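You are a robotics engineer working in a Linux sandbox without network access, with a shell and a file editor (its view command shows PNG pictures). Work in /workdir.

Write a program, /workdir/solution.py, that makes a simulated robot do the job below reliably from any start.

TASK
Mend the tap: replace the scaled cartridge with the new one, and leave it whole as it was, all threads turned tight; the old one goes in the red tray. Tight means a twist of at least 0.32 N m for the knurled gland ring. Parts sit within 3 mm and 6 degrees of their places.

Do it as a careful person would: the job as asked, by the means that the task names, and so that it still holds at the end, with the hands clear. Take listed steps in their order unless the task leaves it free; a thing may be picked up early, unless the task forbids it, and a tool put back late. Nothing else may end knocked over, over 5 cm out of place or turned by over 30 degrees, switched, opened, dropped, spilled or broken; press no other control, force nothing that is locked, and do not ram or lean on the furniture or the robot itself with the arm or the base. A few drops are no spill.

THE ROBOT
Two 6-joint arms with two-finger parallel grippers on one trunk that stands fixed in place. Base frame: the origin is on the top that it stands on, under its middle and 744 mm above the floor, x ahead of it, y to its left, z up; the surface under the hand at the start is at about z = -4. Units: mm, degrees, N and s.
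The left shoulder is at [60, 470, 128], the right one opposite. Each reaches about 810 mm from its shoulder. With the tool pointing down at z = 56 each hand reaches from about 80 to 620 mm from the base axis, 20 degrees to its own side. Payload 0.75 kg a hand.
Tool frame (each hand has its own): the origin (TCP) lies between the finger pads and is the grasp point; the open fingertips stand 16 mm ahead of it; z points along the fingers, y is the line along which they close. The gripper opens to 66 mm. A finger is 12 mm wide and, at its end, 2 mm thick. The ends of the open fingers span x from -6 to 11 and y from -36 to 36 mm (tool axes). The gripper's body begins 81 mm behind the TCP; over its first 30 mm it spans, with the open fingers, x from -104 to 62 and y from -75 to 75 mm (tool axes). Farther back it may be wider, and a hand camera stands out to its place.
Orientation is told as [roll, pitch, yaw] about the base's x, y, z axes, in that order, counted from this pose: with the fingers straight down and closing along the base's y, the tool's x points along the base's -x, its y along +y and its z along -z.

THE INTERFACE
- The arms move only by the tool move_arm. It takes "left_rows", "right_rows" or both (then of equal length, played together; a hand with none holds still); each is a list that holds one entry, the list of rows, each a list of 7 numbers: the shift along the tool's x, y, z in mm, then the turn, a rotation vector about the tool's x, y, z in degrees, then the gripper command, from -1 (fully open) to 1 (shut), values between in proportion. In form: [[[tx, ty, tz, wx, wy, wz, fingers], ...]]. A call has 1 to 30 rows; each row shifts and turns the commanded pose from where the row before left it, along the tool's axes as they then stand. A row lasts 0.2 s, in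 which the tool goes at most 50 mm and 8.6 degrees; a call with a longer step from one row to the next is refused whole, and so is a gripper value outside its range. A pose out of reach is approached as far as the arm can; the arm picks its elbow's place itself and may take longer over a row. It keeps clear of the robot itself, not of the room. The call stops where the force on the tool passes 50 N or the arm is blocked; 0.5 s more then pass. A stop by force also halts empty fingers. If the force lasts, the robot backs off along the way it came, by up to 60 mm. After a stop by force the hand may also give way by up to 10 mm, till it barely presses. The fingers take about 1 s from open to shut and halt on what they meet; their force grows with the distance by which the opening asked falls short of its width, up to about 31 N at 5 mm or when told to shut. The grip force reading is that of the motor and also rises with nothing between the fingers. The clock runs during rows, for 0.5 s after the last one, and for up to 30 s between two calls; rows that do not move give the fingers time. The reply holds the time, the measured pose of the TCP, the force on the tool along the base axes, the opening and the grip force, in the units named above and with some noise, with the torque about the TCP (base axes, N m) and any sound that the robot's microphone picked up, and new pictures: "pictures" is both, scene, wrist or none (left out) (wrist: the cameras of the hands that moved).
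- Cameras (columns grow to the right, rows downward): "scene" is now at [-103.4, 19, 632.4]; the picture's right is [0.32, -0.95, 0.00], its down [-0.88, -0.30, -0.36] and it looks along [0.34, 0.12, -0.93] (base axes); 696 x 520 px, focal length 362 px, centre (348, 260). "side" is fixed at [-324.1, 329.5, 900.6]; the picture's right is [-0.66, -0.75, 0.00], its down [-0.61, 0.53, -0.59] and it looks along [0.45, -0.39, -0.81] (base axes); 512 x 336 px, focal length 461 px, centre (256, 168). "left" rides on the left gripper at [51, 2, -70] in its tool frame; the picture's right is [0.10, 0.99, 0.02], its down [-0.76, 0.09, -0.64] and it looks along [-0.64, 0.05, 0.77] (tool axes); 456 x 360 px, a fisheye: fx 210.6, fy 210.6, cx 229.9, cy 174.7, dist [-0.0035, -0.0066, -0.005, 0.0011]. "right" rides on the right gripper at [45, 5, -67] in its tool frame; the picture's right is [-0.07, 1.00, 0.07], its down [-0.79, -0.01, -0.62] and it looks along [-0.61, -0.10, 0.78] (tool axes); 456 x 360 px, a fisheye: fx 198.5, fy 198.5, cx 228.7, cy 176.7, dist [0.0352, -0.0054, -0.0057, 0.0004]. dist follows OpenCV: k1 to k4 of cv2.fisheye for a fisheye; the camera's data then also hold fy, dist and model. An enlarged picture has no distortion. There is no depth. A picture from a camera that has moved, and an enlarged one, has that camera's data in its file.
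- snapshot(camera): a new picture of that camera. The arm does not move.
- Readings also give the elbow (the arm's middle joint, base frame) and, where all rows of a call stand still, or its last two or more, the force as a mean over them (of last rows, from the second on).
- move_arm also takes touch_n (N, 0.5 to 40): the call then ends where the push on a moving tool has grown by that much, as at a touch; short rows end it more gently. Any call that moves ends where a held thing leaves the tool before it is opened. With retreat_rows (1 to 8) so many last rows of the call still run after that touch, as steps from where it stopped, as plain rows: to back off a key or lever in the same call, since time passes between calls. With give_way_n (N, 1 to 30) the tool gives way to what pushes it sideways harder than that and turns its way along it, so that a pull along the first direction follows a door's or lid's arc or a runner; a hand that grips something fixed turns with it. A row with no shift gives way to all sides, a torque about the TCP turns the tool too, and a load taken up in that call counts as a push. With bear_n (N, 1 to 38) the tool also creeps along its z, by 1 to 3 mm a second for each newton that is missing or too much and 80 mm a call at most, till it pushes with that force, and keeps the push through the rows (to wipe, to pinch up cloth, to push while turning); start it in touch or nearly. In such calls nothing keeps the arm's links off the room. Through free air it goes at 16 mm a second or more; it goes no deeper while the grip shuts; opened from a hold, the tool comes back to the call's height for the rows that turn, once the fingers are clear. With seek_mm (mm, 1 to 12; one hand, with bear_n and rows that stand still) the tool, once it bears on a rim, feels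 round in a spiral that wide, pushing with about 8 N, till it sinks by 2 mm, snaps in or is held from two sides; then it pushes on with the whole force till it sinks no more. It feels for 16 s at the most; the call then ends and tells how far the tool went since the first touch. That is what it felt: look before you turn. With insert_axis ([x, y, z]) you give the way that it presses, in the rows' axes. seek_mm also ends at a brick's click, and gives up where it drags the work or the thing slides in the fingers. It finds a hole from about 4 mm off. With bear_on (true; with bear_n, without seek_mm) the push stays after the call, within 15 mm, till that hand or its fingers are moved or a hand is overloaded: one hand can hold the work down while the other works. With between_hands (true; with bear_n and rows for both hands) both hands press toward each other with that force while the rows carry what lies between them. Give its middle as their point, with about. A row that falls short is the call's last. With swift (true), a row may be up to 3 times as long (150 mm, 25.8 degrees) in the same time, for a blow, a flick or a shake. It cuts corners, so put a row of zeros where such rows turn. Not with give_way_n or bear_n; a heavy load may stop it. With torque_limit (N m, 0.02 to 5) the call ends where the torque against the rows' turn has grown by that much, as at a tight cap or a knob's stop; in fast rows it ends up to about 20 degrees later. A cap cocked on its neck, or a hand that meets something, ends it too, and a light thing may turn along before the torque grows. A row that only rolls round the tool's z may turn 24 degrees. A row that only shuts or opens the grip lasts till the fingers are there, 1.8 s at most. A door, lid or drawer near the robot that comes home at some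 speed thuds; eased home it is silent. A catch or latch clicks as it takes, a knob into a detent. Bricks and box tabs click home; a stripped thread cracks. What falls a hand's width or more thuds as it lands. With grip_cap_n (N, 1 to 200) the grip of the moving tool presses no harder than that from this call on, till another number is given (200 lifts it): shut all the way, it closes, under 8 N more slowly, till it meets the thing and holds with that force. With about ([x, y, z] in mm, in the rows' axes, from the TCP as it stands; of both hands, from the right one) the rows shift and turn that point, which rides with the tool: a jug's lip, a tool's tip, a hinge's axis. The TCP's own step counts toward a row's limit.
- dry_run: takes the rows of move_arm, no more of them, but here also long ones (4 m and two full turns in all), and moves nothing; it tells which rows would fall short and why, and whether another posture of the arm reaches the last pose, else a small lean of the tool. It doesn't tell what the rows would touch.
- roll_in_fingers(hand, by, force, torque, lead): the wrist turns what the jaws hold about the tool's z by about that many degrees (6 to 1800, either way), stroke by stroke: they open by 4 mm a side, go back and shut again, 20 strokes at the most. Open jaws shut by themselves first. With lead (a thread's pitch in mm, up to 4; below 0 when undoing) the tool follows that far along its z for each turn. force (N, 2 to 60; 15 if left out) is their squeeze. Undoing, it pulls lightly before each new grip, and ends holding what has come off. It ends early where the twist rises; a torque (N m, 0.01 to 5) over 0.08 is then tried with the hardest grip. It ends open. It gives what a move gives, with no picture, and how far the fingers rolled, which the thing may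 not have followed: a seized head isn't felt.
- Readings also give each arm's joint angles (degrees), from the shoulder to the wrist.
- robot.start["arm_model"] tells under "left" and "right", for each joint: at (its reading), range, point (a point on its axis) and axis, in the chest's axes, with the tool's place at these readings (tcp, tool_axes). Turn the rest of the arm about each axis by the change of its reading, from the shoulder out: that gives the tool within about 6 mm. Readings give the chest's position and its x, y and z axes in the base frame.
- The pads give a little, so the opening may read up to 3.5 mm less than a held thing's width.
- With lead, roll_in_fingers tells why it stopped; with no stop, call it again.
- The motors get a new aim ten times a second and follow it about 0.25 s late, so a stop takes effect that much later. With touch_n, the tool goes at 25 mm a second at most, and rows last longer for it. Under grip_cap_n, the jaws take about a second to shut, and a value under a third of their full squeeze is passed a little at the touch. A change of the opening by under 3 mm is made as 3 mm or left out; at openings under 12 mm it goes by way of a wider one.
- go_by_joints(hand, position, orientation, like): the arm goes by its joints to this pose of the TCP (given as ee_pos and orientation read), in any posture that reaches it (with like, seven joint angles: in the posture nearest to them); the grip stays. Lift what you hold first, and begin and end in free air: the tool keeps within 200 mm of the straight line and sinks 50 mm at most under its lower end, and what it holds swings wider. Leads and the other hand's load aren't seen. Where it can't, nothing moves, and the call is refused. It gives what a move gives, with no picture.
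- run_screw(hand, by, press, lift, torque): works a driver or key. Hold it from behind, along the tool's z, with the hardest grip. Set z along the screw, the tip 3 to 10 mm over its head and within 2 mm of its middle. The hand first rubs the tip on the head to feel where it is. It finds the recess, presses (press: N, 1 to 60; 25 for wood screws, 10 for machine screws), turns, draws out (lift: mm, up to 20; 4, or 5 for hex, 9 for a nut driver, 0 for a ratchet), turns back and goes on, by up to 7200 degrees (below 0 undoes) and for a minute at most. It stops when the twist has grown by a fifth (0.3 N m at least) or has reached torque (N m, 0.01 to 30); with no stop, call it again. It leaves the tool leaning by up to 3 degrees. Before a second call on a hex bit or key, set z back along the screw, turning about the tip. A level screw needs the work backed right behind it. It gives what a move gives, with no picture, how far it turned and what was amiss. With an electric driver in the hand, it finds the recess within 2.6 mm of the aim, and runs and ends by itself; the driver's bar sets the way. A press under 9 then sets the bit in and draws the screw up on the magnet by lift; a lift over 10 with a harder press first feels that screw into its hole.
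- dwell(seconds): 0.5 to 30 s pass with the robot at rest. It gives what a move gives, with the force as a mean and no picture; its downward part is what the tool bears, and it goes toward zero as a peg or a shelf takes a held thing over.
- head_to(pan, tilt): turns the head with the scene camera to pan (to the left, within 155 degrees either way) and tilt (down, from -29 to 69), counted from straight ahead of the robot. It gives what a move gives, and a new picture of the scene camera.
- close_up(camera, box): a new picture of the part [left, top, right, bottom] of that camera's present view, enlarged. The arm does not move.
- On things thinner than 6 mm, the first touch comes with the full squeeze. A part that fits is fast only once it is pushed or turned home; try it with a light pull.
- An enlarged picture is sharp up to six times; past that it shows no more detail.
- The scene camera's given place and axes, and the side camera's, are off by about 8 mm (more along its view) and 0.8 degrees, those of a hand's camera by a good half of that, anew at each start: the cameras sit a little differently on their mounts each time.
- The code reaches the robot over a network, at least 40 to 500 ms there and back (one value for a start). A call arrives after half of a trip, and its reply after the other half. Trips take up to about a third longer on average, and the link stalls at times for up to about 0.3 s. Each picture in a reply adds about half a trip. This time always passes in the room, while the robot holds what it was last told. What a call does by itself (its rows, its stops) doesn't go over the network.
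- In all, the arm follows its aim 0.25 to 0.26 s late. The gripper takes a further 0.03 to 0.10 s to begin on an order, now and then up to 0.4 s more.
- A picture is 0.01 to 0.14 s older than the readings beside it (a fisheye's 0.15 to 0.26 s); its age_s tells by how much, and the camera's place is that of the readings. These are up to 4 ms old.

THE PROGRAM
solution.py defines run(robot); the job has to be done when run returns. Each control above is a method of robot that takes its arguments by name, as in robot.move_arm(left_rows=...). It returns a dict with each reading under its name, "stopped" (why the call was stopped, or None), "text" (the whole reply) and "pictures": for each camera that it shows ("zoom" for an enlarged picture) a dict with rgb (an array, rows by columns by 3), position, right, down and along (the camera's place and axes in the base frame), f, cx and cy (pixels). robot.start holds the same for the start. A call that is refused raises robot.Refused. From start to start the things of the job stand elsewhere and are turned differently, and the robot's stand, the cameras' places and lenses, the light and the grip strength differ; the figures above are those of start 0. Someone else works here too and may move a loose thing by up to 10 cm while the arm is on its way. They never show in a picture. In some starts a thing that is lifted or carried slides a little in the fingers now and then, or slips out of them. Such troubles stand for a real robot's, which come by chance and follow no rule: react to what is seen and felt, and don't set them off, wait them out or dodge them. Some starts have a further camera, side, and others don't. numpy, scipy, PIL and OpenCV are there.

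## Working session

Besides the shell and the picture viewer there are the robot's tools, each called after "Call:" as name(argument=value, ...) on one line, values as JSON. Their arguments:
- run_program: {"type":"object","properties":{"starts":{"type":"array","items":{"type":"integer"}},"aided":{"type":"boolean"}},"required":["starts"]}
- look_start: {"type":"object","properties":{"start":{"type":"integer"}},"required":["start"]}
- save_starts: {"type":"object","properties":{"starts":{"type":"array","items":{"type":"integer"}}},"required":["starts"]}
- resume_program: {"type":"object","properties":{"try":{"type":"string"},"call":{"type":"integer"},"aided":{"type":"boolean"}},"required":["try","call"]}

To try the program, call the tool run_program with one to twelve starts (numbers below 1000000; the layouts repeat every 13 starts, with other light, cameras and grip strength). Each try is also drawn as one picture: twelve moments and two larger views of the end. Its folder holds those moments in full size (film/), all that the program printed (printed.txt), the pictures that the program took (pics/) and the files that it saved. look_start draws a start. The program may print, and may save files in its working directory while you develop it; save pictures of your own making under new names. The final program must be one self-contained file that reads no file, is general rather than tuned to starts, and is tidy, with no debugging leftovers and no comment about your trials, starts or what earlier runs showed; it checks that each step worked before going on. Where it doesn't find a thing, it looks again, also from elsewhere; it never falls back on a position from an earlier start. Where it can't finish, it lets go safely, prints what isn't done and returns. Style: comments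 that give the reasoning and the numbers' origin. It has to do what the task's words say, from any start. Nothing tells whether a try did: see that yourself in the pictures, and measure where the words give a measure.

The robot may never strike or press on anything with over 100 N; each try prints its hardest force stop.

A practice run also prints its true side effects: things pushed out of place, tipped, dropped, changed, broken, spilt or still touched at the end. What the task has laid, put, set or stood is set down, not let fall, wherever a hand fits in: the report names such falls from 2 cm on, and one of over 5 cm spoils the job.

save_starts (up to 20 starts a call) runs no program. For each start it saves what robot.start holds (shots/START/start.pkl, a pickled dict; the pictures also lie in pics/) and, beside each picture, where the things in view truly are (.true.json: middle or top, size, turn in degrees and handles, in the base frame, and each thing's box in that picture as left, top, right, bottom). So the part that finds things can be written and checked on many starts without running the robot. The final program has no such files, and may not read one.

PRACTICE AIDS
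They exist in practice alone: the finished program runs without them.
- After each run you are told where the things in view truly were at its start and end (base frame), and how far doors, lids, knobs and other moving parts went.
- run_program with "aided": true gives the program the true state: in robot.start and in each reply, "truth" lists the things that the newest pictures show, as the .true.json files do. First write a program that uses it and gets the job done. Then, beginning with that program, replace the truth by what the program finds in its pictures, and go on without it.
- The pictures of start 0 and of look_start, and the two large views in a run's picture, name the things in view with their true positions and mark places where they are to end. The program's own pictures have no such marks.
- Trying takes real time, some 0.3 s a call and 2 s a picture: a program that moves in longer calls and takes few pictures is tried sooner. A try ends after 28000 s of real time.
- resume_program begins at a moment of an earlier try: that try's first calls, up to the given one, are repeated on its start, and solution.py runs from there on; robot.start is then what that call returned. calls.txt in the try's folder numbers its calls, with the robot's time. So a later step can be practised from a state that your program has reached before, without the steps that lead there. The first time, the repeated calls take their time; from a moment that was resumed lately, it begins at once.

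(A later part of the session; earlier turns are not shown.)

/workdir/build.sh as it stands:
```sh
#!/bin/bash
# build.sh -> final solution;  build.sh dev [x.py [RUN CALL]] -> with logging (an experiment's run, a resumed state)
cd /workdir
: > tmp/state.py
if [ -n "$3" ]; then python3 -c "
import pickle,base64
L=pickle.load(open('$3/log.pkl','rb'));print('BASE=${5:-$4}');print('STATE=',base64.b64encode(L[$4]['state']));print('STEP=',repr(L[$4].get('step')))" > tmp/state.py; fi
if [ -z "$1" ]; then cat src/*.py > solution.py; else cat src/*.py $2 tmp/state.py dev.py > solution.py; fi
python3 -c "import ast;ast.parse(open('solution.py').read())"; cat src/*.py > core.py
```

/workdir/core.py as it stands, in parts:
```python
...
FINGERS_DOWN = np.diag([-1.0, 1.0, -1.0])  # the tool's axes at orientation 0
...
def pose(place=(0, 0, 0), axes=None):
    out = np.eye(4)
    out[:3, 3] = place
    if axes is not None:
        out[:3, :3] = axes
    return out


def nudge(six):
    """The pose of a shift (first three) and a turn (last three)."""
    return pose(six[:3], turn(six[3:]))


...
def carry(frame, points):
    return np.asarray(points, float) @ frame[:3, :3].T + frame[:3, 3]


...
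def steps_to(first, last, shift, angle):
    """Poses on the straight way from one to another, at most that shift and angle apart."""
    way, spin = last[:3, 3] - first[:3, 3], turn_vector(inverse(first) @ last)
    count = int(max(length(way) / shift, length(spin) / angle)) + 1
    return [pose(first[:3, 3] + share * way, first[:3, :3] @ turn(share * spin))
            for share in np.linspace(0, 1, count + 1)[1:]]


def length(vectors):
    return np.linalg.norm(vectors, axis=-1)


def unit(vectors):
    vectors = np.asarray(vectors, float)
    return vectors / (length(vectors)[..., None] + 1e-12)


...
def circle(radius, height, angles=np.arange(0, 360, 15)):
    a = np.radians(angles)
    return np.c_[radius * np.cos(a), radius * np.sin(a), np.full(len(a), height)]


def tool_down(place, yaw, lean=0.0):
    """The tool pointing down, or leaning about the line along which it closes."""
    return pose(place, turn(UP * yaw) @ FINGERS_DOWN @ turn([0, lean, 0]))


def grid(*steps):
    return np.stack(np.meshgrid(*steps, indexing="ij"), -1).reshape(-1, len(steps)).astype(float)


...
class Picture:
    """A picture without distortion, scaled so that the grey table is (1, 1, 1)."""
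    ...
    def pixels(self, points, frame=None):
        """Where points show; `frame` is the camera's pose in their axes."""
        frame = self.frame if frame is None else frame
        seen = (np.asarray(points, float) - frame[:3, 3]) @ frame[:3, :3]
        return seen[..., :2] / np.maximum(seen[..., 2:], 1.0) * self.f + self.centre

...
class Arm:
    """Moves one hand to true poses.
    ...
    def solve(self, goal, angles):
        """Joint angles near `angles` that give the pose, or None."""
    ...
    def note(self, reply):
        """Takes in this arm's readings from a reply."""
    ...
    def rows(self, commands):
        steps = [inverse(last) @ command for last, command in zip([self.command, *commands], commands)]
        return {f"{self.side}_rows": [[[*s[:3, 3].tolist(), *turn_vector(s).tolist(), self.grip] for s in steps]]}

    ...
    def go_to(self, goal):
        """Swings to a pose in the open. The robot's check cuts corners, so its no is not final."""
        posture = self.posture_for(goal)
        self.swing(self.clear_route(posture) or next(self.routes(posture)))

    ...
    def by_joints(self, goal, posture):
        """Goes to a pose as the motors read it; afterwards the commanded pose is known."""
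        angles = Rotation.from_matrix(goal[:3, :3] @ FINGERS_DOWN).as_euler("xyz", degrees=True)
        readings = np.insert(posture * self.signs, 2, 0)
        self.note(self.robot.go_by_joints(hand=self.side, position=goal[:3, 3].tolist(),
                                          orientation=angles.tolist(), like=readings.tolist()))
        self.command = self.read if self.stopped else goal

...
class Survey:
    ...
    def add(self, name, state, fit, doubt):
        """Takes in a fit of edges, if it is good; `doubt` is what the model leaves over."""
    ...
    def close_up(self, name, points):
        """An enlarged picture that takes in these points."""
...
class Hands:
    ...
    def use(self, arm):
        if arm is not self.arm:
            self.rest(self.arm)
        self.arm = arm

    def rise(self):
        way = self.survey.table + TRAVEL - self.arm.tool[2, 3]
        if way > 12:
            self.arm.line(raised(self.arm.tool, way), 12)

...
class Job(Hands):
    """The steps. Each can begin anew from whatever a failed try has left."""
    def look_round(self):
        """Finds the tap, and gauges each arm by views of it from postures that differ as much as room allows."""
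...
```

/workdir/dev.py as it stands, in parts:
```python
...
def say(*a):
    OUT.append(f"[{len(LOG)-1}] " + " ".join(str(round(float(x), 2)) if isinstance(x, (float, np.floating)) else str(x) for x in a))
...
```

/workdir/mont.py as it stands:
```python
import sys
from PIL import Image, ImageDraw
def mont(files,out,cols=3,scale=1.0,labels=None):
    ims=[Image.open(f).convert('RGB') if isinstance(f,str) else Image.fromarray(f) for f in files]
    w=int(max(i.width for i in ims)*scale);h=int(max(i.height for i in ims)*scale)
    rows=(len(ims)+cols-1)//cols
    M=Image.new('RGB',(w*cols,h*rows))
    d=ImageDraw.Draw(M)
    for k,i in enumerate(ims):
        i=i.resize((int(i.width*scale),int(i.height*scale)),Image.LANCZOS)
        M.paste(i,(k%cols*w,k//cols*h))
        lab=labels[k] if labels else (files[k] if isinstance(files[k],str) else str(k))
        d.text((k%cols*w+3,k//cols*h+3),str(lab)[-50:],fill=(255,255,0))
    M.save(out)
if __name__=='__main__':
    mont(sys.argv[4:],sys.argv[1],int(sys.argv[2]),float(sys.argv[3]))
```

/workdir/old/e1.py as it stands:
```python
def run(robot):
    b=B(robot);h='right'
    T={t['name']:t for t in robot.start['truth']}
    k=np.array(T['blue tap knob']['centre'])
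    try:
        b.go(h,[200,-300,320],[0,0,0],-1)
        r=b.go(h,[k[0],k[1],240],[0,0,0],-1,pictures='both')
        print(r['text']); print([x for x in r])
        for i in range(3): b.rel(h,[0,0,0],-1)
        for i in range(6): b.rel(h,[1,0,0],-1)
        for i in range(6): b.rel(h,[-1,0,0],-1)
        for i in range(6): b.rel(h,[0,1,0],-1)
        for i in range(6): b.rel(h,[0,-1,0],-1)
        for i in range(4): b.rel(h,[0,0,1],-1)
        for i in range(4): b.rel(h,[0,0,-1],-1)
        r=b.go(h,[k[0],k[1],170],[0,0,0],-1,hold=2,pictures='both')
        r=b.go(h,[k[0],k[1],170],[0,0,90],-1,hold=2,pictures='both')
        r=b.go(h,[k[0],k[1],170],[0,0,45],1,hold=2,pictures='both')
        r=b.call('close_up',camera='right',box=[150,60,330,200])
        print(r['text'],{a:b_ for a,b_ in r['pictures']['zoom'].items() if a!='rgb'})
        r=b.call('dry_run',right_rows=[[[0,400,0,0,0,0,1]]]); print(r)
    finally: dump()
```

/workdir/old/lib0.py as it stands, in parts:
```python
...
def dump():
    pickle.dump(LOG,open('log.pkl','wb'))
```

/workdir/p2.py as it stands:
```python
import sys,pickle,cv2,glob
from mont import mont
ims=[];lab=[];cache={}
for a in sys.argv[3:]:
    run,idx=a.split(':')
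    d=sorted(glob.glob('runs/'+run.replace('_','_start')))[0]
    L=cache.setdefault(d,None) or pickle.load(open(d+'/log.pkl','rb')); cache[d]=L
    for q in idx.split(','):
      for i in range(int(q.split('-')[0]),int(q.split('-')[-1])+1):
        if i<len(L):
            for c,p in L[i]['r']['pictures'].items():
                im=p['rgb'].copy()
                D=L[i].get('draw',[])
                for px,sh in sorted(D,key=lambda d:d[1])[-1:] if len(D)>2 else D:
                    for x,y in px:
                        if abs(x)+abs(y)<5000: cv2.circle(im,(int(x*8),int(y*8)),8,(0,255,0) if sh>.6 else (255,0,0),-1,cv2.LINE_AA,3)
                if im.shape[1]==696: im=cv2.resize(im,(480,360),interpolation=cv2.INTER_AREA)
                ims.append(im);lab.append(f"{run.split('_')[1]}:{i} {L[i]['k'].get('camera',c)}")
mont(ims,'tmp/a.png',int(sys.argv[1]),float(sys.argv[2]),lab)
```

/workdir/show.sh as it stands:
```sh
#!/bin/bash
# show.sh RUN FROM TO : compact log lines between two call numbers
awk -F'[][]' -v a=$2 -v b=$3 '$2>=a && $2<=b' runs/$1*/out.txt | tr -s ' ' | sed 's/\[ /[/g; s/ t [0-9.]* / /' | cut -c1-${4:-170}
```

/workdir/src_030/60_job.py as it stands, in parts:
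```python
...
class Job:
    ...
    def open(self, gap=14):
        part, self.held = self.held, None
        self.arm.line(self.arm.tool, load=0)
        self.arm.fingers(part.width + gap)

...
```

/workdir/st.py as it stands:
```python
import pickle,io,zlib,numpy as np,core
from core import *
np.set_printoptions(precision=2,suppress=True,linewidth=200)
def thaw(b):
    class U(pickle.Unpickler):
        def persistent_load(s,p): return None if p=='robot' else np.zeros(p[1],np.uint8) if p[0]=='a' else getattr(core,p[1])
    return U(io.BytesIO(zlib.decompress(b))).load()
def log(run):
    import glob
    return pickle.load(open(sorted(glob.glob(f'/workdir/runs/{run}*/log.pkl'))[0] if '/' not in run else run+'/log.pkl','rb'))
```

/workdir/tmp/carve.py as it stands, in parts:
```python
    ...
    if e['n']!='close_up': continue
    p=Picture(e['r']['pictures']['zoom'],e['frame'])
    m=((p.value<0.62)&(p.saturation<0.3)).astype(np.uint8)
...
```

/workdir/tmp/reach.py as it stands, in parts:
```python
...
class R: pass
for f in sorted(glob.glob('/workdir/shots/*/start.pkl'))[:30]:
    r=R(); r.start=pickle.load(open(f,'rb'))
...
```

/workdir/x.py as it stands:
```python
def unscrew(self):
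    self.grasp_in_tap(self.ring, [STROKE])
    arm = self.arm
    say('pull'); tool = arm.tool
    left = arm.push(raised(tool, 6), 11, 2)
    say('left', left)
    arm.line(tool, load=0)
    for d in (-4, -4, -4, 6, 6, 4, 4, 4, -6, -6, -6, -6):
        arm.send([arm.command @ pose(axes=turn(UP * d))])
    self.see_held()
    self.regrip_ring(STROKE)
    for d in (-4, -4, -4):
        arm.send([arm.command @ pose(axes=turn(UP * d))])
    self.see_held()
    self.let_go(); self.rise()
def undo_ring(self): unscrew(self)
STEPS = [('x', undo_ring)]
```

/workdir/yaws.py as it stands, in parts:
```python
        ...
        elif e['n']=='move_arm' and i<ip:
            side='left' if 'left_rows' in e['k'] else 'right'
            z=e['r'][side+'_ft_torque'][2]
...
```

View /workdir/tmp/a.png

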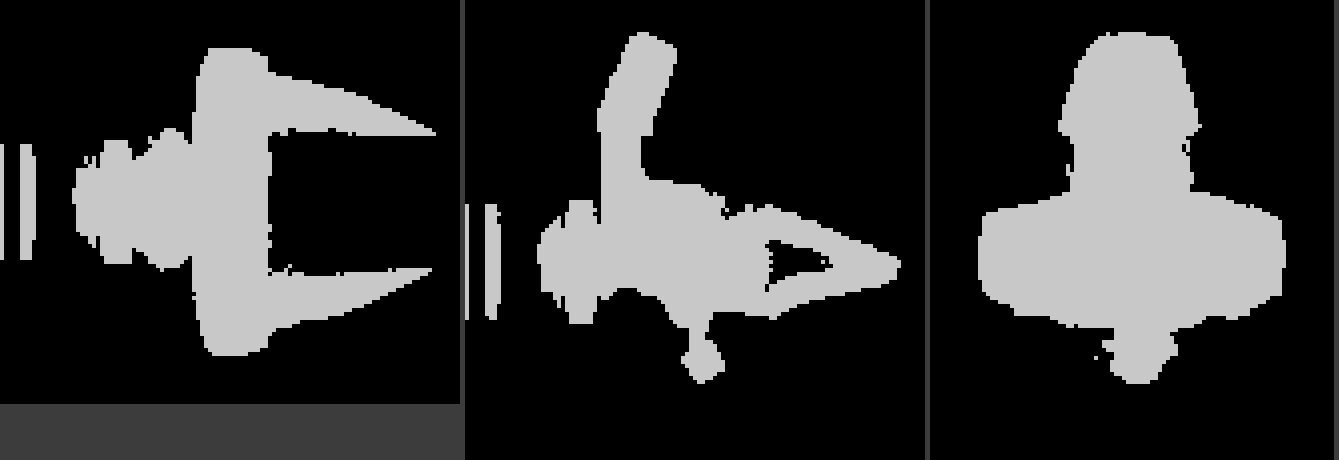

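```bash
cd /workdir && cat > tmp/v.py <<'E'
import sys; sys.path.insert(0,'/workdir')
from st import *
import glob
L=log('072_start2011')
for i in list(range(350,375)):
    e=L[i]; rows=e['k'].get('left_rows') or e['k'].get('right_rows') or [[]]
    print(i,e['n'],len(rows[0]),e['r']['text'][:330].replace('\n',' | ') if e['n']=='dry_run' else '')
job=thaw(L[324]['state']); a=job.arms['left']
for i in (372,373):
    a.note(L[361]['r']); T=a.read; q=a.motors
    print(i)
    for r in L[i]['k']['left_rows'][0]:
        T=T@nudge(np.array(r[:6])); q=a.solve(T,q); print(T[:3,3].round(),q.round())
M=[]
for f in glob.glob('shots/*/start.pkl'):
    class R: start=pickle.load(open(f,'rb'))
    for s in ('left','right'): M.append(Arm(R,s).told_mount[:3,3])
print(np.min(M,0),np.max(M,0))
E
python3 tmp/v.py; ./show.sh 072_start2011 477 562 200 | grep -v "share 0\.[012]"
```

```text
350 dry_run 5 left hand would fall short: row 3, 4, 5 (row 3: the arm would meet the robot's body; short by 91.0 mm and 18.0 degrees; another posture of the arm reaches the last pose)
351 dry_run 6 left hand would fall short: row 3, 4, 5, 6 (row 3: the arm would meet the robot's body; short by 75.0 mm and 10.0 degrees; another posture of the arm reaches the last pose)
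352 dry_run 6 left hand would fall short: row 4, 5, 6 (row 4: the arm would meet the robot's body; short by 90.0 mm and 12.0 degrees; another posture of the arm reaches the last pose)
353 dry_run 6 left hand would fall short: row 4, 5, 6 (row 4: the arm would meet the robot's body; short by 76.0 mm and 15.0 degrees; another posture of the arm reaches the last pose)
354 dry_run 6 left hand would fall short: row 4, 5, 6 (row 4: the arm would meet the robot's body; short by 76.0 mm and 18.0 degrees; another posture of the arm reaches the last pose)
355 dry_run 7 left hand would fall short: row 3, 4, 5, 6, 7 (row 3: the arm would meet the robot's body; short by 65.0 mm and 8.0 degrees; another posture of the arm reaches the last pose)
356 dry_run 7 left hand would fall short: row 5, 6, 7 (row 5: the arm would meet the robot's body; short by 65.0 mm and 8.0 degrees; another posture of the arm reaches the last pose)
357 dry_run 7 left hand would fall short: row 5, 6, 7 (row 5: the arm would meet the robot's body; short by 64.0 mm and 12.0 degrees; another posture of the arm reaches the last pose)
358 dry_run 6 left hand would fall short: row 4, 5, 6 (row 4: the arm would meet the robot's body; short by 64.0 mm and 18.0 degrees; another posture of the arm reaches the last pose)
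359 dry_run 7 left hand would fall short: row 3, 4, 5, 6, 7 (row 3: the arm would meet the robot's body; short by 58.0 mm and 8.0 degrees; another posture of the arm reaches the last pose)
360 dry_run 7 every row is in reach
361 move_arm 2 
362 dry_run 5 left hand would fall short: row 3, 4, 5 (row 3: the arm would meet the robot's body; short by 91.0 mm and 18.0 degrees; another posture of the arm reaches the last pose)
363 dry_run 6 left hand would fall short: row 3, 4, 5, 6 (row 3: the arm would meet the robot's body; short by 75.0 mm and 10.0 degrees; another posture of the arm reaches the last pose)
364 dry_run 6 left hand would fall short: row 4, 5, 6 (row 4: the arm would meet the robot's body; short by 90.0 mm and 12.0 degrees; another posture of the arm reaches the last pose)
365 dry_run 6 left hand would fall short: row 4, 5, 6 (row 4: the arm would meet the robot's body; short by 76.0 mm and 15.0 degrees; another posture of the arm reaches the last pose)
366 dry_run 6 left hand would fall short: row 4, 5, 6 (row 4: the arm would meet the robot's body; short by 76.0 mm and 18.0 degrees; another posture of the arm reaches the last pose)
367 dry_run 7 left hand would fall short: row 3, 4, 5, 6, 7 (row 3: the arm would meet the robot's body; short by 65.0 mm and 8.0 degrees; another posture of the arm reaches the last pose)
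368 dry_run 7 left hand would fall short: row 5, 6, 7 (row 5: the arm would meet the robot's body; short by 65.0 mm and 8.0 degrees; another posture of the arm reaches the last pose)
369 dry_run 7 left hand would fall short: row 5, 6, 7 (row 5: the arm would meet the robot's body; short by 64.0 mm and 12.0 degrees; another posture of the arm reaches the last pose)
370 dry_run 6 left hand would fall short: row 4, 5, 6 (row 4: the arm would meet the robot's body; short by 64.0 mm and 18.0 degrees; another posture of the arm reaches the last pose)
371 dry_run 7 left hand would fall short: row 3, 4, 5, 6, 7 (row 3: the arm would meet the robot's body; short by 58.0 mm and 8.0 degrees; another posture of the arm reaches the last pose)
372 dry_run 7 every row is in reach
373 move_arm 25 
374 go_by_joints 0 
372
[ -1. 185. 253.] [-105.   -4.   91.    5.  106.   37.]
[ -1. 185. 253.] [-105.   -4.   91.    5.  106.   63.]
[-36. 195. 253.] [-112.   -4.   91.    5.  106.   63.]
[-69. 208. 253.] [-119.   -4.   91.    5.  106.   63.]
[-75.  39. 178.] [-119.   31.   62.   29.  106.   62.]
[-74.  39.  93.] [-119.   33.   74.   28.   93.   56.]
[-74.  40.  -0.] [-119.   41.   80.   29.   81.   50.]
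373
[ -1. 185. 258.] [-105.   -5.   91.    5.  106.   14.]
[ -1. 185. 258.] [-105.   -5.   91.    5.  106.   18.]
[ -1. 185. 258.] [-105.   -5.   91.    5.  106.   24.]
[ -1. 185. 258.] [-105.   -5.   91.    5.  106.   31.]
[ -1. 185. 258.] [-105.   -5.   91.    5.  106.   37.]
[ -1. 185. 258.] [-105.   -5.   91.    5.  106.   44.]
[ -1. 185. 258.] [-105.   -5.   91.    5.  106.   50.]
[ -1. 185. 258.] [-105.   -5.   91.    5.  106.   57.]
[ -1. 185. 258.] [-105.   -5.   91.    5.  106.   61.]
[ -1. 185. 258.] [-105.   -5.   91.    5.  106.   63.]
[ -8. 187. 258.] [-107.   -5.   91.    5.  106.   63.]
[-24. 191. 258.] [-110.   -5.   91.    5.  106.   63.]
[-47. 199. 258.] [-115.   -5.   91.    5.  106.   63.]
[-63. 205. 259.] [-118.   -5.   91.    5.  106.   63.]
[-69. 208. 259.] [-119.   -5.   91.    5.  106.   63.]
[-71. 198. 255.] [-119.   -2.   89.    6.  106.   63.]
[-72. 179. 250.] [-119.    1.   86.    8.  106.   63.]
[-74. 153. 242.] [-119.    6.   82.   12.  106.   63.]
[-75. 128. 232.] [-119.   11.   78.   15.  106.   63.]
[-76. 103. 221.] [-119.   16.   73.   19.  106.   63.]
[-77.  80. 209.] [-119.   21.   69.   22.  106.   63.]
[-77.  58. 195.] [-119.   26.   65.   26.  106.   63.]
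[-77.  43. 185.] [-119.   29.   62.   28.  106.   63.]
[-77.  37. 180.] [-119.   31.   61.   29.  106.   63.]
[-77.  37. 180.] [-119.   31.   61.   29.  106.   63.]
[ 45.27  -8.92 -72.23] [ 55.57  10.74 -62.85]
[478] l [274.9 389.7 331.2] [-0.1 -0.2 -19.9] F [9.2 -5.2 9.8] Tz 0.05 w 66.0 0.1
[487] l [274.9 389.7 331.1] [-0.1 -0.2 -19.9] F [9.8 -4.8 9.9] Tz 0.03 w 66.0 0.0
[489] l [110.1 180. 258.9] [0.1 10.4 -80.1] F [-2. 12.6 -6.8] Tz -0.01 w 66.0 0.1
[492] SEE loose ring share 0.48 moved [1.2 8.78 -3.09] [0.03 0.86] centre [112.8 178.9 43.6] tilt 90.9
[494] l [275.9 391.4 330.2] [0.1 0.1 -20.1] F [10.1 -4.8 10.3] Tz -0.01 w 66.0 0.0
[494] TROUBLE the right hand finds no way for the gland ring ['screw_ring', 'bring', 'stand_up', 'go_over']
[494] ===== screw_ring
[503] r [272.4 -390.4 328.1] [0. 0.1 20.2] F [7. 4. 3.4] Tz -0.02 w 66.0 0.0
[505] r [110.6 -180. 259.3] [-0. 9.7 80.1] F [-2.2 -12.8 -6.4] Tz -0.06 w 66.0 0.0
[507] SEE loose ring share 0.37 moved [-18.29 9.95 0.95] [0.71 0.42] centre [94.5 188.8 31.5] tilt 0.8
[515] r [-10. -178.6 260.5] [-0.1 9.6 115. ] F [4.7 -12.8 -9.2] Tz -0.03 w 66.0 0.0
[518] SEE loose ring share 0.81 moved [-0.02 -2.85 1.01] [0.2 0.42] centre [-79.3 31.5 6.7] tilt 0.5
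[520] r [274.2 -390.9 329.6] [0. 0.1 19.9] F [6.7 4.5 6. ] Tz 0.03 w 66.0 0.0
[533] l [275.8 391.5 330.1] [0.1 0.2 -20.1] F [9.2 -5.1 9.1] Tz 0.01 w 66.0 0.0
[546] l [-65.6 218. 233.2] [-0.2 -3.9 -174.2] F [4.9 10.3 -9. ] Tz 0.01 w 66.0 0.1
[547] l [-86.7 30.9 180.5] [-0.4 29.9 -178.1] F [11.8 21.9 -6.5] Tz -0.16 w 66.0 0.1
[548] l [-85. 31.2 91.6] [-0.1 29.9 -177.8] F [-2.9 -4.2 5.2] Tz 0.13 w 66.0 0.2
[549] SEE loose ring share 0.44 moved [-4.97 -1.21 -5.36] [0.15 0.01] centre [-74.4 32.9 0.4] tilt 0.2
[549] TROUBLE the gland ring is not where it was ['screw_ring', 'bring', 'fetch', 'pick_up']
[550] l [-86.1 30.2 170.3] [-1.6 30.5 -178.8] F [0.8 1.9 -9. ] Tz -0.14 w 66.0 0.1
[550] ===== screw_ring
[551] l [-86.2 30.4 183. ] [-1.6 30.5 -178.7] F [9.9 16.9 -8.4] Tz -0.14 w 66.0 0.2
[556] l [-88.1 54. 191.9] [-2.4 25.5 179.8] F [-11.8 -19.5 4.4] Tz 0.1 w 66.0 0.0 left hand out of reach, approached as far as the arm can: row 3 (row 3: the arm would meet the robot's body; short by 
[557] l [-87.8 54. 190.9] [-2.6 25.4 179.6] F [-0.7 1. 3.7] Tz 0.0 w 66.0 0.0
[557] TROUBLE the left arm fell short ['screw_ring', 'bring', 'is_off', 'find']
[557] ===== screw_ring
[560] l [-87.9 60.2 193.1] [-3.3 24.8 179.3] F [-11.9 -21.6 4.1] Tz -0.03 w 66.0 0.1 left hand out of reach, approached as far as the arm can: row 2 (row 2: the arm would meet the robot's body; short 
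[561] l [-88.1 60.2 191.6] [-3.5 24.8 179.3] F [0.5 -0.8 4.3] Tz 0.03 w 66.0 0.1
[561] TROUBLE the left arm fell short ['screw_ring', 'bring', 'is_off', 'find']
[561] ===== withdraw
```

```bash
cd /workdir && cat > x20.py <<'E'

def run(robot):
    job = Job(robot)
    job.look_round()
    arm = job.arms['right']; job.use(arm); job.rise()
    arm.go_to(tool_down([-10, -180, 300], 115))
    for z in (300, 200):
        arm.by_joints(tool_down([-40, -130, z], 100, -60), arm.motors)
        say(arm.motors)
        job.survey.close_up('right', grid([-250, 100], [0], [0, 450]))
E
./build.sh dev x20.py
```

```text
(no output)
```

Call:
run_program(starts=[2009], aided=true)

```text
start 2009: the program ran to its end; ended at 57 s after 33 calls; force stops 0; side effects: none; picture: runs/074_start2009/film.png
truly, at the start (base frame, mm): new cartridge middle [145.0, -345.0, 28.0], turned -105.0 degrees; knurled gland ring middle [130.0, -104.0, 96.0], turned -88.0 degrees; blue tap knob middle [130.0, -104.0, 129.0], turned -88.0 degrees; red tray top [188.0, 110.0, -1.0], turned -100.0 degrees; leaflet middle [363.0, -194.0, 123.0], turned -70.0 degrees
truly, at the end (base frame, mm): new cartridge middle [145.0, -345.0, 28.0], turned -105.0 degrees; knurled gland ring middle [130.0, -104.0, 96.0], turned -88.0 degrees; blue tap knob middle [130.0, -104.0, 129.0], turned -88.0 degrees; scaled cartridge middle [130.0, -104.0, 99.0], turned -88.0 degrees; red tray top [188.0, 110.0, -1.0], turned -100.0 degrees; red tray middle [188.0, 110.0, 10.0], turned -100.0 degrees; leaflet middle [363.0, -194.0, 123.0], turned -70.0 degrees
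```

```bash
cd /workdir && cat > tmp/v.py <<'E'
import sys; sys.path.insert(0,'/workdir')
from st import *
L=log('074_start2009'); ims=[]
for i in (31,33):
    e=L[i]; d=e['r']['pictures']['zoom']; p=Picture(d,e['frame']); im=cv2.resize(d['rgb'],None,fx=2,fy=2)
    print(p.frame[:3,3])
    for x in range(-250,101,50):
        for z in range(0,451,50):
            u=(p.pixels([x,0,z])*2).astype(int)
            if abs(u).max()<3000:
                cv2.circle(im,tuple(u.tolist()),2,(255,0,0),-1); cv2.putText(im,f'{x},{z}',tuple(u.tolist()),0,0.35,(255,255,0))
    ims.append(im)
H=max(i.shape[0] for i in ims)
cv2.imwrite('tmp/a.png',np.hstack([np.pad(i,((0,H-i.shape[0]),(0,5),(0,0))) for i in ims])[:,:,::-1])
E
python3 tmp/v.py
```

```text
[ -24.93 -208.89  287.7 ]
[ -25.46 -212.92  194.66]
```

View /workdir/tmp/a.png

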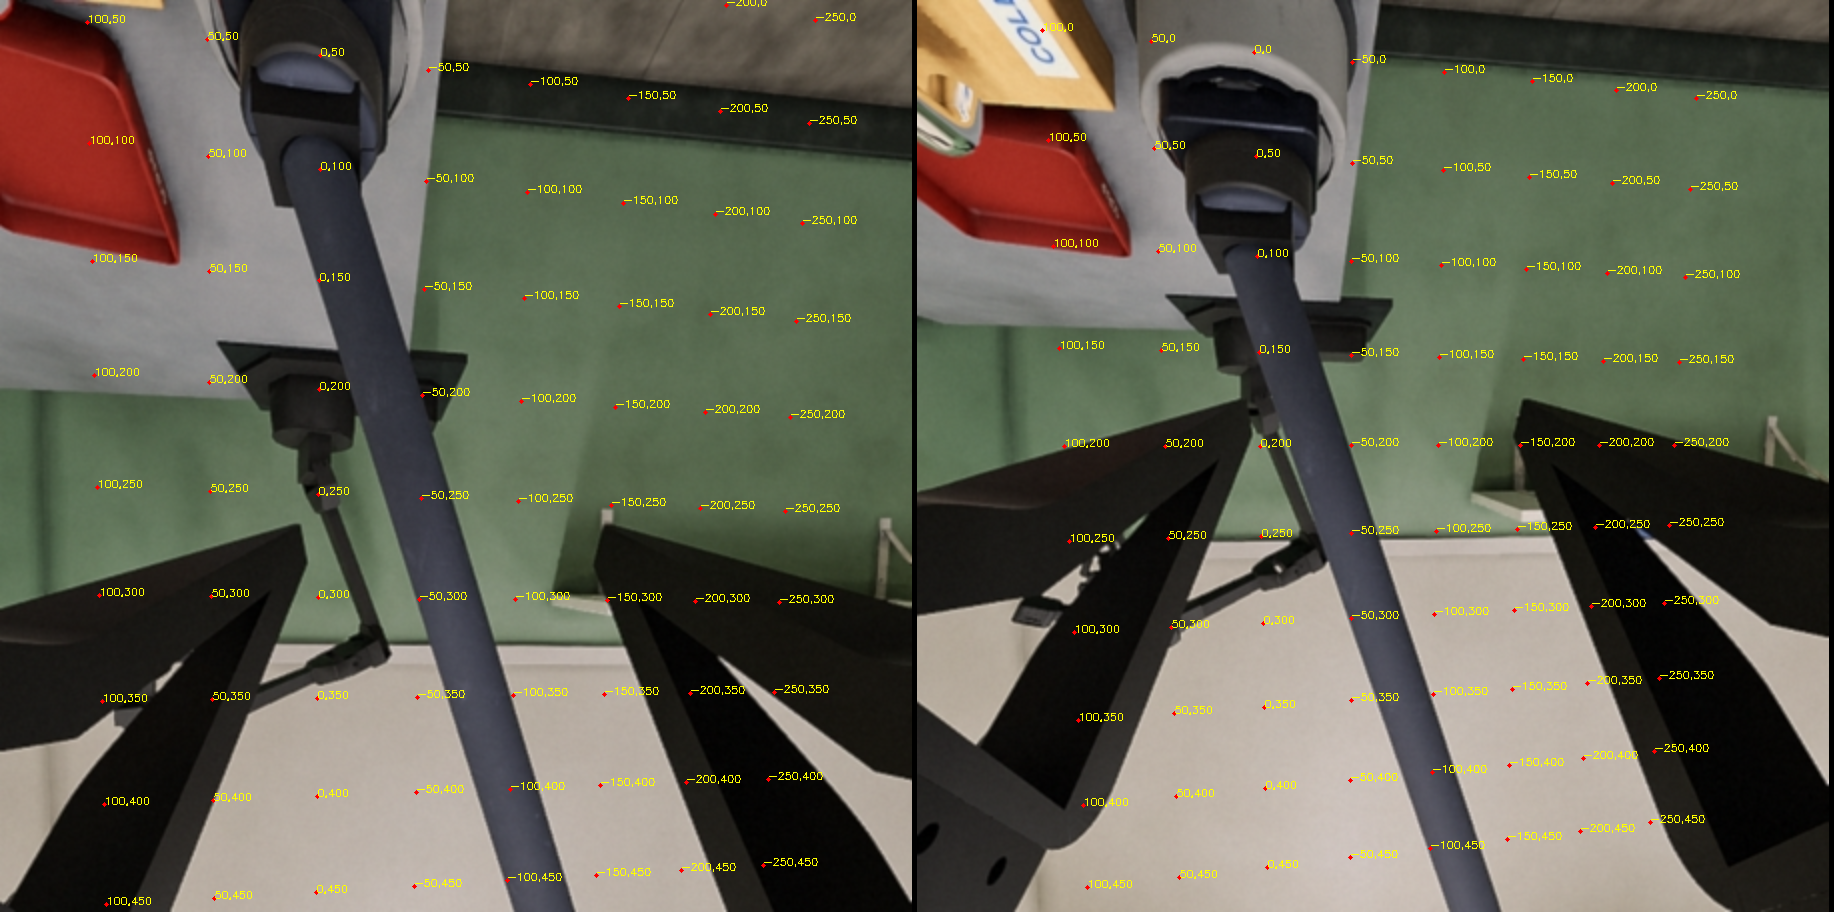

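```bash
cd /workdir && cat > tmp/dry.py <<'E'
import sys; sys.path.insert(0,'/workdir')
from st import *
import glob,re
out=[]
for f in sorted(glob.glob('runs/0[567]*/log.pkl'))[-75:]:
    L=pickle.load(open(f,'rb')); last=None
    for e in L:
        r=e['r']
        if e['n']=='dry_run' and last:
            s='left' if 'left_rows' in e['k'] else 'right'
            T=pose(last[s+'_ee_pos'],Rotation.from_euler('xyz',last[s+'_orientation'],degrees=True).as_matrix()@FINGERS_DOWN)
            m=re.search(r'\(row (\d+): ([^;]*);',r['text']); bad=int(m.group(1)) if m else 99
            for k,row in enumerate(e['k'][s+'_rows'][0],1):
                U=T@nudge(np.array(row[:6]))
                if k<bad: out.append((f,s,T,U,0))
                elif k==bad and 'body' in m.group(2): out.append((f,s,T,U,1))
                T=U
        if 'left_ee_pos' in r: last=r
pickle.dump(out,open('tmp/dry.pkl','wb')); print(len(out),sum(o[4] for o in out))
E
python3 tmp/dry.py; cat > tmp/dry2.py <<'E'
import sys; sys.path.insert(0,'/workdir')
from st import *
out=pickle.load(open('tmp/dry.pkl','rb'))
def box(*sp): return grid(*(np.linspace(a,b,int((b-a)/15)+2) for a,b in sp))
B=np.vstack([box((-35,30),(-76,76),(-103,-68)),box((-114,-35),(-34,34),(-135,-95)),box((30,70),(-25,25),(-92,-58)),box((-30,30),(-30,30),(-230,-103))])
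d=unit([-117,0,350])
def clear(T):
    p=carry(T,B)-[0,0,100]; return length(p-np.maximum(p@d,0)[:,None]*d).min()-16
res={0:[],1:[]}
for f,s,T,U,bad in out:
    if not bad and min(length(T[:2,3]),length(U[:2,3]))>220: continue
    res[bad].append(min(clear(X) for X in steps_to(T,U,30,10)) if bad else clear(U))
for k in res: print(k,np.histogram(res[k],[-20,-10,0,5,10,15,20,25,30,40,50,70,100,999]))
E
python3 tmp/dry2.py
```

```text
32649 1705
0 (array([   0,   19,   24,   45,   75,   96,  103,   97,  257,  427,  842, 1907, 3071]), array([-20, -10,   0,   5,  10,  15,  20,  25,  30,  40,  50,  70, 100, 999]))
1 (array([  86,   30,    1,    0,    3,    0,    0,   18,    0,    0,    0,    0, 1567]), array([-20, -10,   0,   5,  10,  15,  20,  25,  30,  40,  50,  70, 100, 999]))
```

```bash
cd /workdir && cat > tmp/dry2.py <<'E'
import sys; sys.path.insert(0,'/workdir')
from st import *
out=pickle.load(open('tmp/dry.pkl','rb'))
def box(*sp): return grid(*(np.linspace(a,b,int((b-a)/15)+2) for a,b in sp))
B=[box((-35,30),(-76,76),(-103,-68)),box((-114,-35),(-34,34),(-135,-95)),box((30,70),(-25,25),(-92,-58)),box((-30,30),(-30,30),(-230,-103))]
d=unit([-117,0,350])
def clear(T):
    o=[]
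    for b in B:
        p=carry(T,b)-[0,0,100]; o.append(length(p-np.maximum(p@d,0)[:,None]*d).min()-16)
    return np.array(o)
seen=set()
for f,s,T,U,bad in out:
    if min(length(T[:2,3]),length(U[:2,3]))>220: continue
    c=np.min([clear(X) for X in steps_to(T,U,15,5)],0); e=clear(U)
    key=(f,bad,tuple((e/8).round()))
    if key not in seen and (c.min()<40 if bad else c.min()<3):
        seen.add(key); print(f[5:-8],s[0],bad,U[:3,3].round(),'way',c.round(),'end',e.round())
E
python3 tmp/dry2.py | sort -k3,3 -s | awk '{n[$3]++; if(n[$3]%2==0 && n[$3]<70) print}'
```

```text
054_start191 l 0 [-43. 122.  99.] way [-7. 15. 73. -6.] end [ 0. 35. 73. 12.]
054_start191 l 0 [-37. 132. 175.] way [ 52.   1. 127.  72.] end [ 52.  12. 127.  72.]
054_start191 l 0 [102. 124. 162.] way [ 61.  -4. 131.  74.] end [103.  60. 178. 126.]
055_start217 l 0 [-40. 129. 173.] way [ 47.  -0. 123.  68.] end [ 47.  14. 123.  68.]
055_start217 l 0 [-40. 131. 174.] way [ 49.   1. 125.  70.] end [ 49.  14. 125.  70.]
056_start204 l 0 [-47. 108. 179.] way [ 2. -4. 74.  3.] end [ 2. 11. 74. 10.]
058_start243 l 0 [ 31. 125. 156.] way [ 56.  -4. 130.  73.] end [ 84.   7. 149.  91.]
067_start511208 l 0 [ 67. -45.  28.] way [27. -1. 92. 47.] end [27. -1. 93. 47.]
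071_start511208 l 0 [-77.  49. 173.] way [ 2. 75. -7. 28.] end [25. 92. -7. 29.]
071_start511208 l 0 [-69. 108. 220.] way [-1. 74.  6. 25.] end [19. 74. 72. 65.]
071_start511208 l 0 [-48. 120.  96.] way [-0. 18. 82. -1.] end [ 3. 36. 82. 17.]
072_start2011 l 0 [-69. 110. 230.] way [ 0. 38. 74. 29.] end [ 0. 38. 74. 29.]
072_start2011 l 0 [-74.  39.  93.] way [24. 93. -3. 33.] end [ 46. 116.   8.  56.]
072_start2011 l 0 [-69. 109. 229.] way [ 3. 53. 60. 27.] end [ 3. 53. 60. 27.]
072_start2011 l 0 [-75.  39.  92.] way [25. 94. -4. 34.] end [ 47. 116.   9.  56.]
072_start2011 l 0 [-68. 109. 230.] way [-1. 37. 73. 27.] end [-1. 37. 73. 27.]
072_start2011 l 0 [-60. 132. 287.] way [ 61.  -5. 128.  54.] end [ 61.  -5. 128.  54.]
072_start2011 l 0 [-66. 153. 279.] way [ 1. 80. 20. 29.] end [ 57. 104. 110.  98.]
072_start2011 l 0 [-65. 168. 282.] way [ 0. 69. 51. 41.] end [ 66.  80. 149.  98.]
056_start204 l 1 [-4. 85.  0.] way [ 25. 103.  29.  56.] end [ 50. 122.  32.  68.]
056_start204 l 1 [-4. 87. -1.] way [ 50. 124.  29.  72.] end [ 70. 140.  33.  82.]
056_start204 l 1 [-46. 108. 178.] way [  1. -13.  69. -14.] end [ 1. -1. 69. -9.]
056_start204 l 1 [-48. 109. 179.] way [-2. 42. 58. 22.] end [-2. 46. 58. 22.]
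056_start204 l 1 [ 34. 122. 157.] way [ 56.  -8. 128.  70.] end [ 83.   5. 147.  90.]
057_start217 l 1 [-39. 126. 158.] way [ 47. -15. 120.  62.] end [ 65. -14. 131.  62.]
057_start217 l 1 [-40. 124. 157.] way [ 46. -15. 119.  58.] end [ 63. -14. 128.  58.]
058_start243 l 1 [ 65. -42.  26.] way [22. 93. 12. 40.] end [22. 93. 12. 40.]
067_start511208 l 1 [-40. 125. 156.] way [ 30. -16. 109.  56.] end [ 63. -16. 129.  65.]
071_start511208 l 1 [-78.  48. 173.] way [-16.  27.  37.  25.] end [-11.  37.  37.  25.]
072_start2011 l 1 [-76.  38. 177.] way [-14.  39.  -1.  12.] end [ 6. 76. -1. 17.]
072_start2011 l 1 [-76.  39. 177.] way [-13.  53.  -2.  19.] end [13. 83. -2. 23.]
072_start2011 l 1 [-75.  39. 178.] way [-8. 65. -4. 25.] end [19. 89. -4. 29.]
072_start2011 l 1 [-76.  38. 176.] way [-14.  24.  27.  23.] end [-12.  51.  27.  23.]
072_start2011 l 1 [-74.  37. 176.] way [-15.  38.  -2.  10.] end [ 6. 76. -2. 17.]
072_start2011 l 1 [-81.  33. 181.] way [-15.  28.  -4.   7.] end [10. 80. -4. 20.]
072_start2011 l 1 [-81.  33. 182.] way [-15.  43.  -7.  14.] end [16. 86. -7. 25.]
072_start2011 l 1 [-81.  33. 182.] way [-16.  17.  40.  30.] end [-16.  46.  40.  36.]
072_start2011 l 1 [-69. 137. 271.] way [-3. 76. -2. 25.] end [39. 92. 92. 78.]
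072_start2011 l 1 [-66. 153. 279.] way [-4. 67. 22. 28.] end [ 50.  78. 131.  87.]
```

```bash
cd /workdir && python3 p2.py 3 1.0 072_2011:315,340,492,507,549,349; cat tune4.py | head -50
```

```text
from st import *
import sys,glob,cv2
from mont import mont
def collect(runs,step=1):
    D=[]
    for d in runs:
        L=log(d);n=int(d.split('start')[1])
        for i,e in enumerate(L):
            if 'see' in e and 'cart' in e['see'][0] and e['see'][3]>0.44:
                name,f0,f1,sh,sp,side=e['see'][:6];cam=e['k']['camera']
                pic=Picture(e['r']['pictures']['zoom'],e['frame'])
                hid=np.zeros(pic.value.shape,np.uint8)
                if cam!='scene': hid=cv2.dilate(pic.covered([carry(e['tools'][cam],s) for s in finger_solids(e['widths'][cam])]),np.ones((13,13),np.uint8))
                if sp[0]==.1: continue
                kind='scene' if cam=='scene' else 'held' if sp[0]==.3 else 'loose'
                D.append(dict(l=f'{n}:{i}',name=name,pic=pic,hid=hid,f0=f0,f1=f1,sh=sh,sp=sp,scale=e['scale'],kind=kind,lies=f1[2,2]<.5,F=inverse(f1)@pic.frame))
    return D
def make(p,scale):
    pr=[(p[12],p[11]),(p[12],p[13]),(p[0],p[13]),(p[0],p[2]),(p[9],p[2]),(p[9],p[3]),(p[4],p[3]),(p[4],p[5]),(p[6],p[5]),(p[6],p[7])];mk=[(p[6],p[7]),(p[4],p[5])]
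    return Part('',None,scale,pr,mk,0,(9.4,35))
if __name__=='__main__':
  p=np.array([11.9,0,28.9,31.5,9.6,46,3.6,61.6,0,15.2,0,.5,10.7,4.5])
  D=collect(sorted(glob.glob('runs/03[89]_*')+glob.glob('runs/04[0-2]_*')+glob.glob('runs/036_*')[:3]))
  p0=p.copy()
  for it in range(7):
    A=np.eye(len(p))*30;b=(p0-p)*30;S={}
    for d in D:
        pic,hid,F=d['pic'],d['hid'],d['F'];part=make(p,d['scale'])
        sp=np.array([1,1,1,.5,.5,.01])*(.3 if d['kind']=='scene' else 1)
        F,inf,sh=fit_edges(pic,pic.rgb,lambda f:part.edges(pic,f,hid),inverse(d['f1'])@pic.frame,sp,(7,5));d['F']=F;d['sh2']=sh
        S.setdefault((d['name'][4:7],d['kind'],bool(d['lies'])),[]).append([d['sh'],sh])
        if sh<.4: continue
        pts,tg=part.edges(pic,F,hid);px,nm=edge_normals(pic,pts,tg,F);fo,st=nearby_edges(pic.rgb,px,nm,7)
        r=((fo-px)*nm).sum(1);w=(st>.025)/(1+(r/2)**2)
        rz=np.c_[length(pts[:,:2]),pts[:,2]];allr=np.vstack([part.profile,part.marks])
        k=length(rz[:,None]-allr).argmin(1);onrim=length(rz-allr[k])<1e-6
        k=np.where(onrim,k,abs(rz[:,:1]-part.profile[:,0]).argmin(1))
        J=[]
        for j in range(len(p)):
            q=make(p+.01*np.eye(len(p))[j],d['scale']);dd=(np.vstack([q.profile,q.marks])-allr)[k]
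            J.append(((pic.pixels(pts+np.c_[unit(pts[:,:2])*dd[:,:1],dd[:,1]*onrim],F)-px)*nm).sum(1)/.01)
        J=np.array(J).T;K=np.array([((pic.pixels(pts,nudge(.01*a)@F)-px)*nm).sum(1)/.01 for a in np.eye(6)]).T
        M=np.diag(w)-(K*w[:,None])@np.linalg.inv(K.T*w@K+np.diag(1/sp**2))@(K.T*w)
        A+=J.T@M@J;b+=J.T@M@r
    p=p+np.linalg.solve(A,b)
    if it%2==0: print(p)
  for k,v in sorted(S.items()): print(k,len(v),np.min(v,0),np.mean(v,0))
  ims=[];W=[d for d in sorted(D,key=lambda d:d['sh2']) if d['lies']][:4]
  for d in W:
    pic=d['pic'];px=pic.pixels(make(p,d['scale']).edges(pic,d['F'],d['hid'])[0],d['F']);lo=np.maximum(px.min(0).astype(int)-15,0);hi=px.max(0).astype(int)+15
```

View /workdir/tmp/a.png

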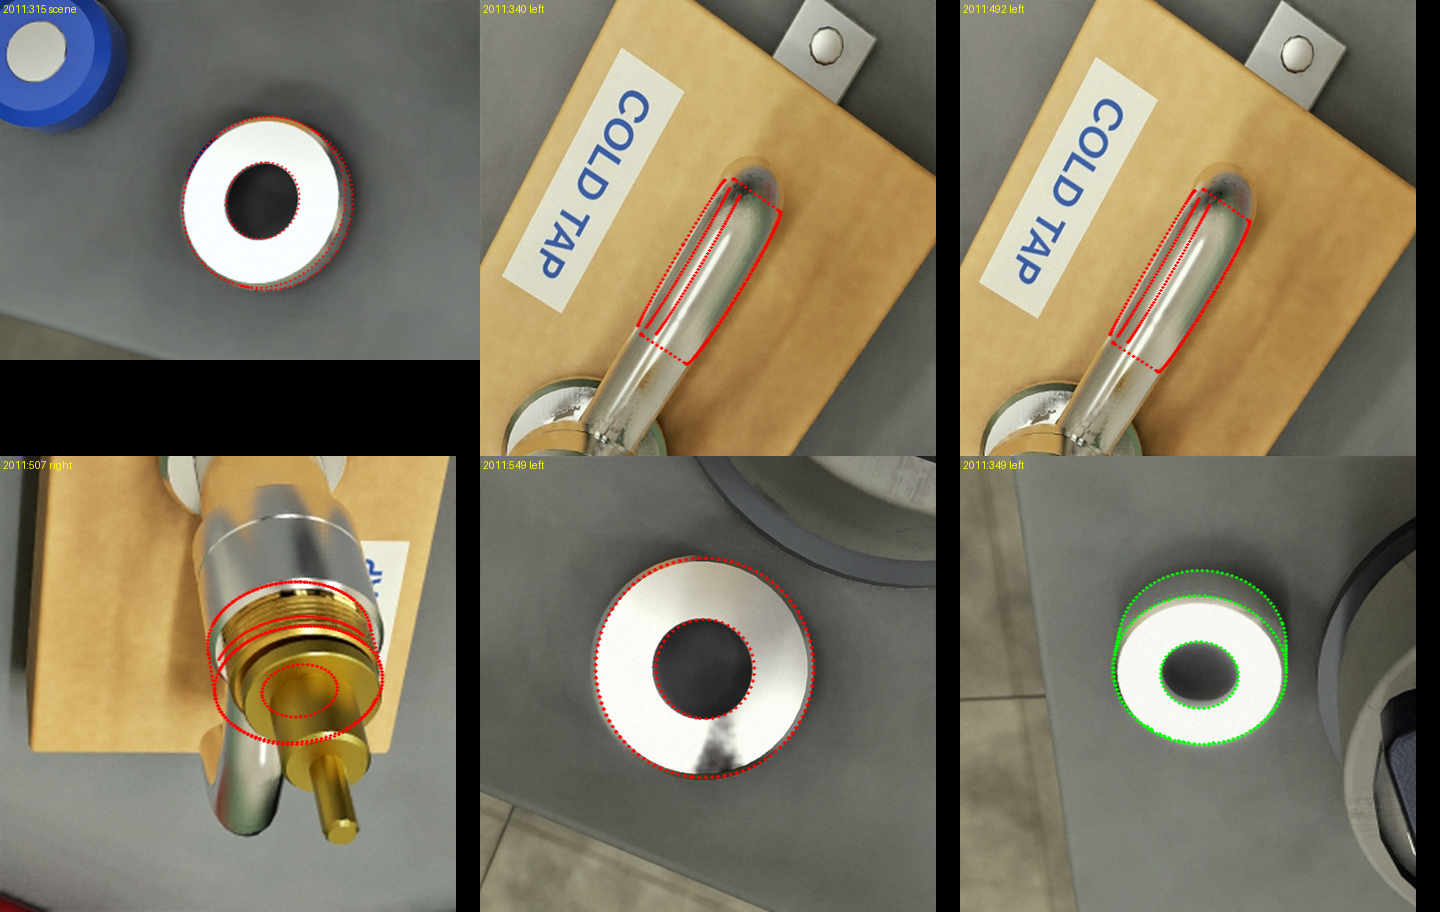

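```bash
cd /workdir && cat > tmp/ring.py <<'E'
import sys; sys.path.insert(0,'/workdir')
from st import *
import glob
D=[]
for f in sorted(glob.glob('runs/0[4567]*/log.pkl'))[-170:]:
    L=pickle.load(open(f,'rb'))
    for i,e in enumerate(L):
        if 'see' in e and 'ring' in e['see'][0] and e['see'][4][0]>=0.5 and 'zoom' in e['r']['pictures']:
            name,f0,f1,sh,sp,side=e['see'][:6];cam=e['k']['camera']
            D.append(dict(l=f[5:-8]+f':{i}',cam=cam,data=e['r']['pictures']['zoom'],frame=e['frame'],f0=f0,f1=f1,sh=sh,scale=e['scale'],tap=e['tap'],tool=e['tools'].get(cam),w=e['widths'].get(cam)))
pickle.dump(D,open('tmp/rings.pkl','wb'))
for cam in (True,False):
    print(cam,np.histogram([d['sh'] for d in D if (d['cam']=='scene')==cam and d['f1'][2,2]>.5],np.arange(0,1.01,.05))[0])
print([(d['l'],d['cam'][0],round(float(d['sh']),2)) for d in D if .3<d['sh']<.53 and d['f1'][2,2]>.5])
E
python3 tmp/ring.py
```

```text
True [36 87 83 14  6  2  6 18 25 13  5  4 11 26 47 40 18  5  2  0]
False [103  37  92  44  12   9   1   2   5   1   4   6  22  45  75 104 140 108  16   0]
[('040_start125:372', 's', 0.49), ('040_start125:373', 's', 0.45), ('043_start139:282', 'r', 0.31), ('043_start142:357', 'r', 0.53), ('043_start145:319', 's', 0.45), ('043_start145:320', 's', 0.43), ('043_start149:348', 's', 0.46), ('048_start150:304', 's', 0.52), ('048_start151:309', 's', 0.46), ('048_start156:311', 'r', 0.51), ('048_start158:343', 's', 0.52), ('050_start144:390', 's', 0.43), ('050_start144:391', 's', 0.43), ('050_start155:335', 's', 0.44), ('050_start155:346', 's', 0.45), ('050_start155:347', 's', 0.43), ('050_start155:354', 'l', 0.4), ('050_start155:363', 's', 0.42), ('050_start155:364', 's', 0.44), ('050_start155:371', 'l', 0.41), ('050_start155:380', 's', 0.45), ('050_start155:381',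 's', 0.45), ('050_start155:387', 'l', 0.4), ('050_start155:396', 's', 0.39), ('050_start155:397', 's', 0.43), ('050_start155:403', 'l', 0.43), ('050_start164:309', 's', 0.49), ('050_start165:304', 's', 0.35), ('050_start165:305', 's', 0.46), ('051_start165:294', 's', 0.41), ('051_start165:309', 's', 0.42), ('053_start178:294', 's', 0.49), ('053_start190:338', 's', 0.41), ('053_start190:339', 's', 0.45), ('054_start191:328', 's', 0.36), ('054_start191:329', 's', 0.33), ('054_start191:344', 's', 0.37), ('054_start191:345', 's', 0.35), ('055_start204:303', 's', 0.39), ('055_start204:304', 's', 0.38), ('055_start204:320', 's', 0.34), ('055_start204:321', 's', 0.39), ('055_start204:337', 's', 0.35), ('055_start204:338', 's', 0.4), ('055_start204:355', 's', 0.38), ('055_start204:356', 's', 0.41), ('055_start204:373', 's', 0.36), ('055_start204:374', 's', 0.37), ('055_start204:390', 's', 0.37), ('055_start204:391', 's', 0.41), ('055_start217:295', 's', 0.39), ('055_start217:310', 's', 0.41), ('055_start217:325', 's', 0.4), ('055_start217:340', 's', 0.43), ('055_start217:356', 's', 0.41), ('055_start217:372', 's', 0.36), ('056_start204:303', 's', 0.34), ('056_start204:304', 's', 0.32), ('056_start204:352', 'l', 0.49), ('057_start217:308', 's', 0.42), ('057_start219:334', 's', 0.5), ('057_start230:287', 's', 0.48), ('058_start227:314', 's', 0.47), ('058_start232:353', 's', 0.48), ('058_start243:312', 's', 0.33), ('058_start243:313', 's', 0.4), ('064_start224:193', 'r', 0.44), ('064_start227:186', 's', 0.47), ('067_start511208:288', 's', 0.39), ('067_start511208:289', 's', 0.39), ('072_start2010:317', 's', 0.45), ('072_start2010:318', 's', 0.48), ('072_start2011:315', 's', 0.46), ('072_start2011:507', 'r', 0.37), ('072_start2011:549', 'l', 0.44)]
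```

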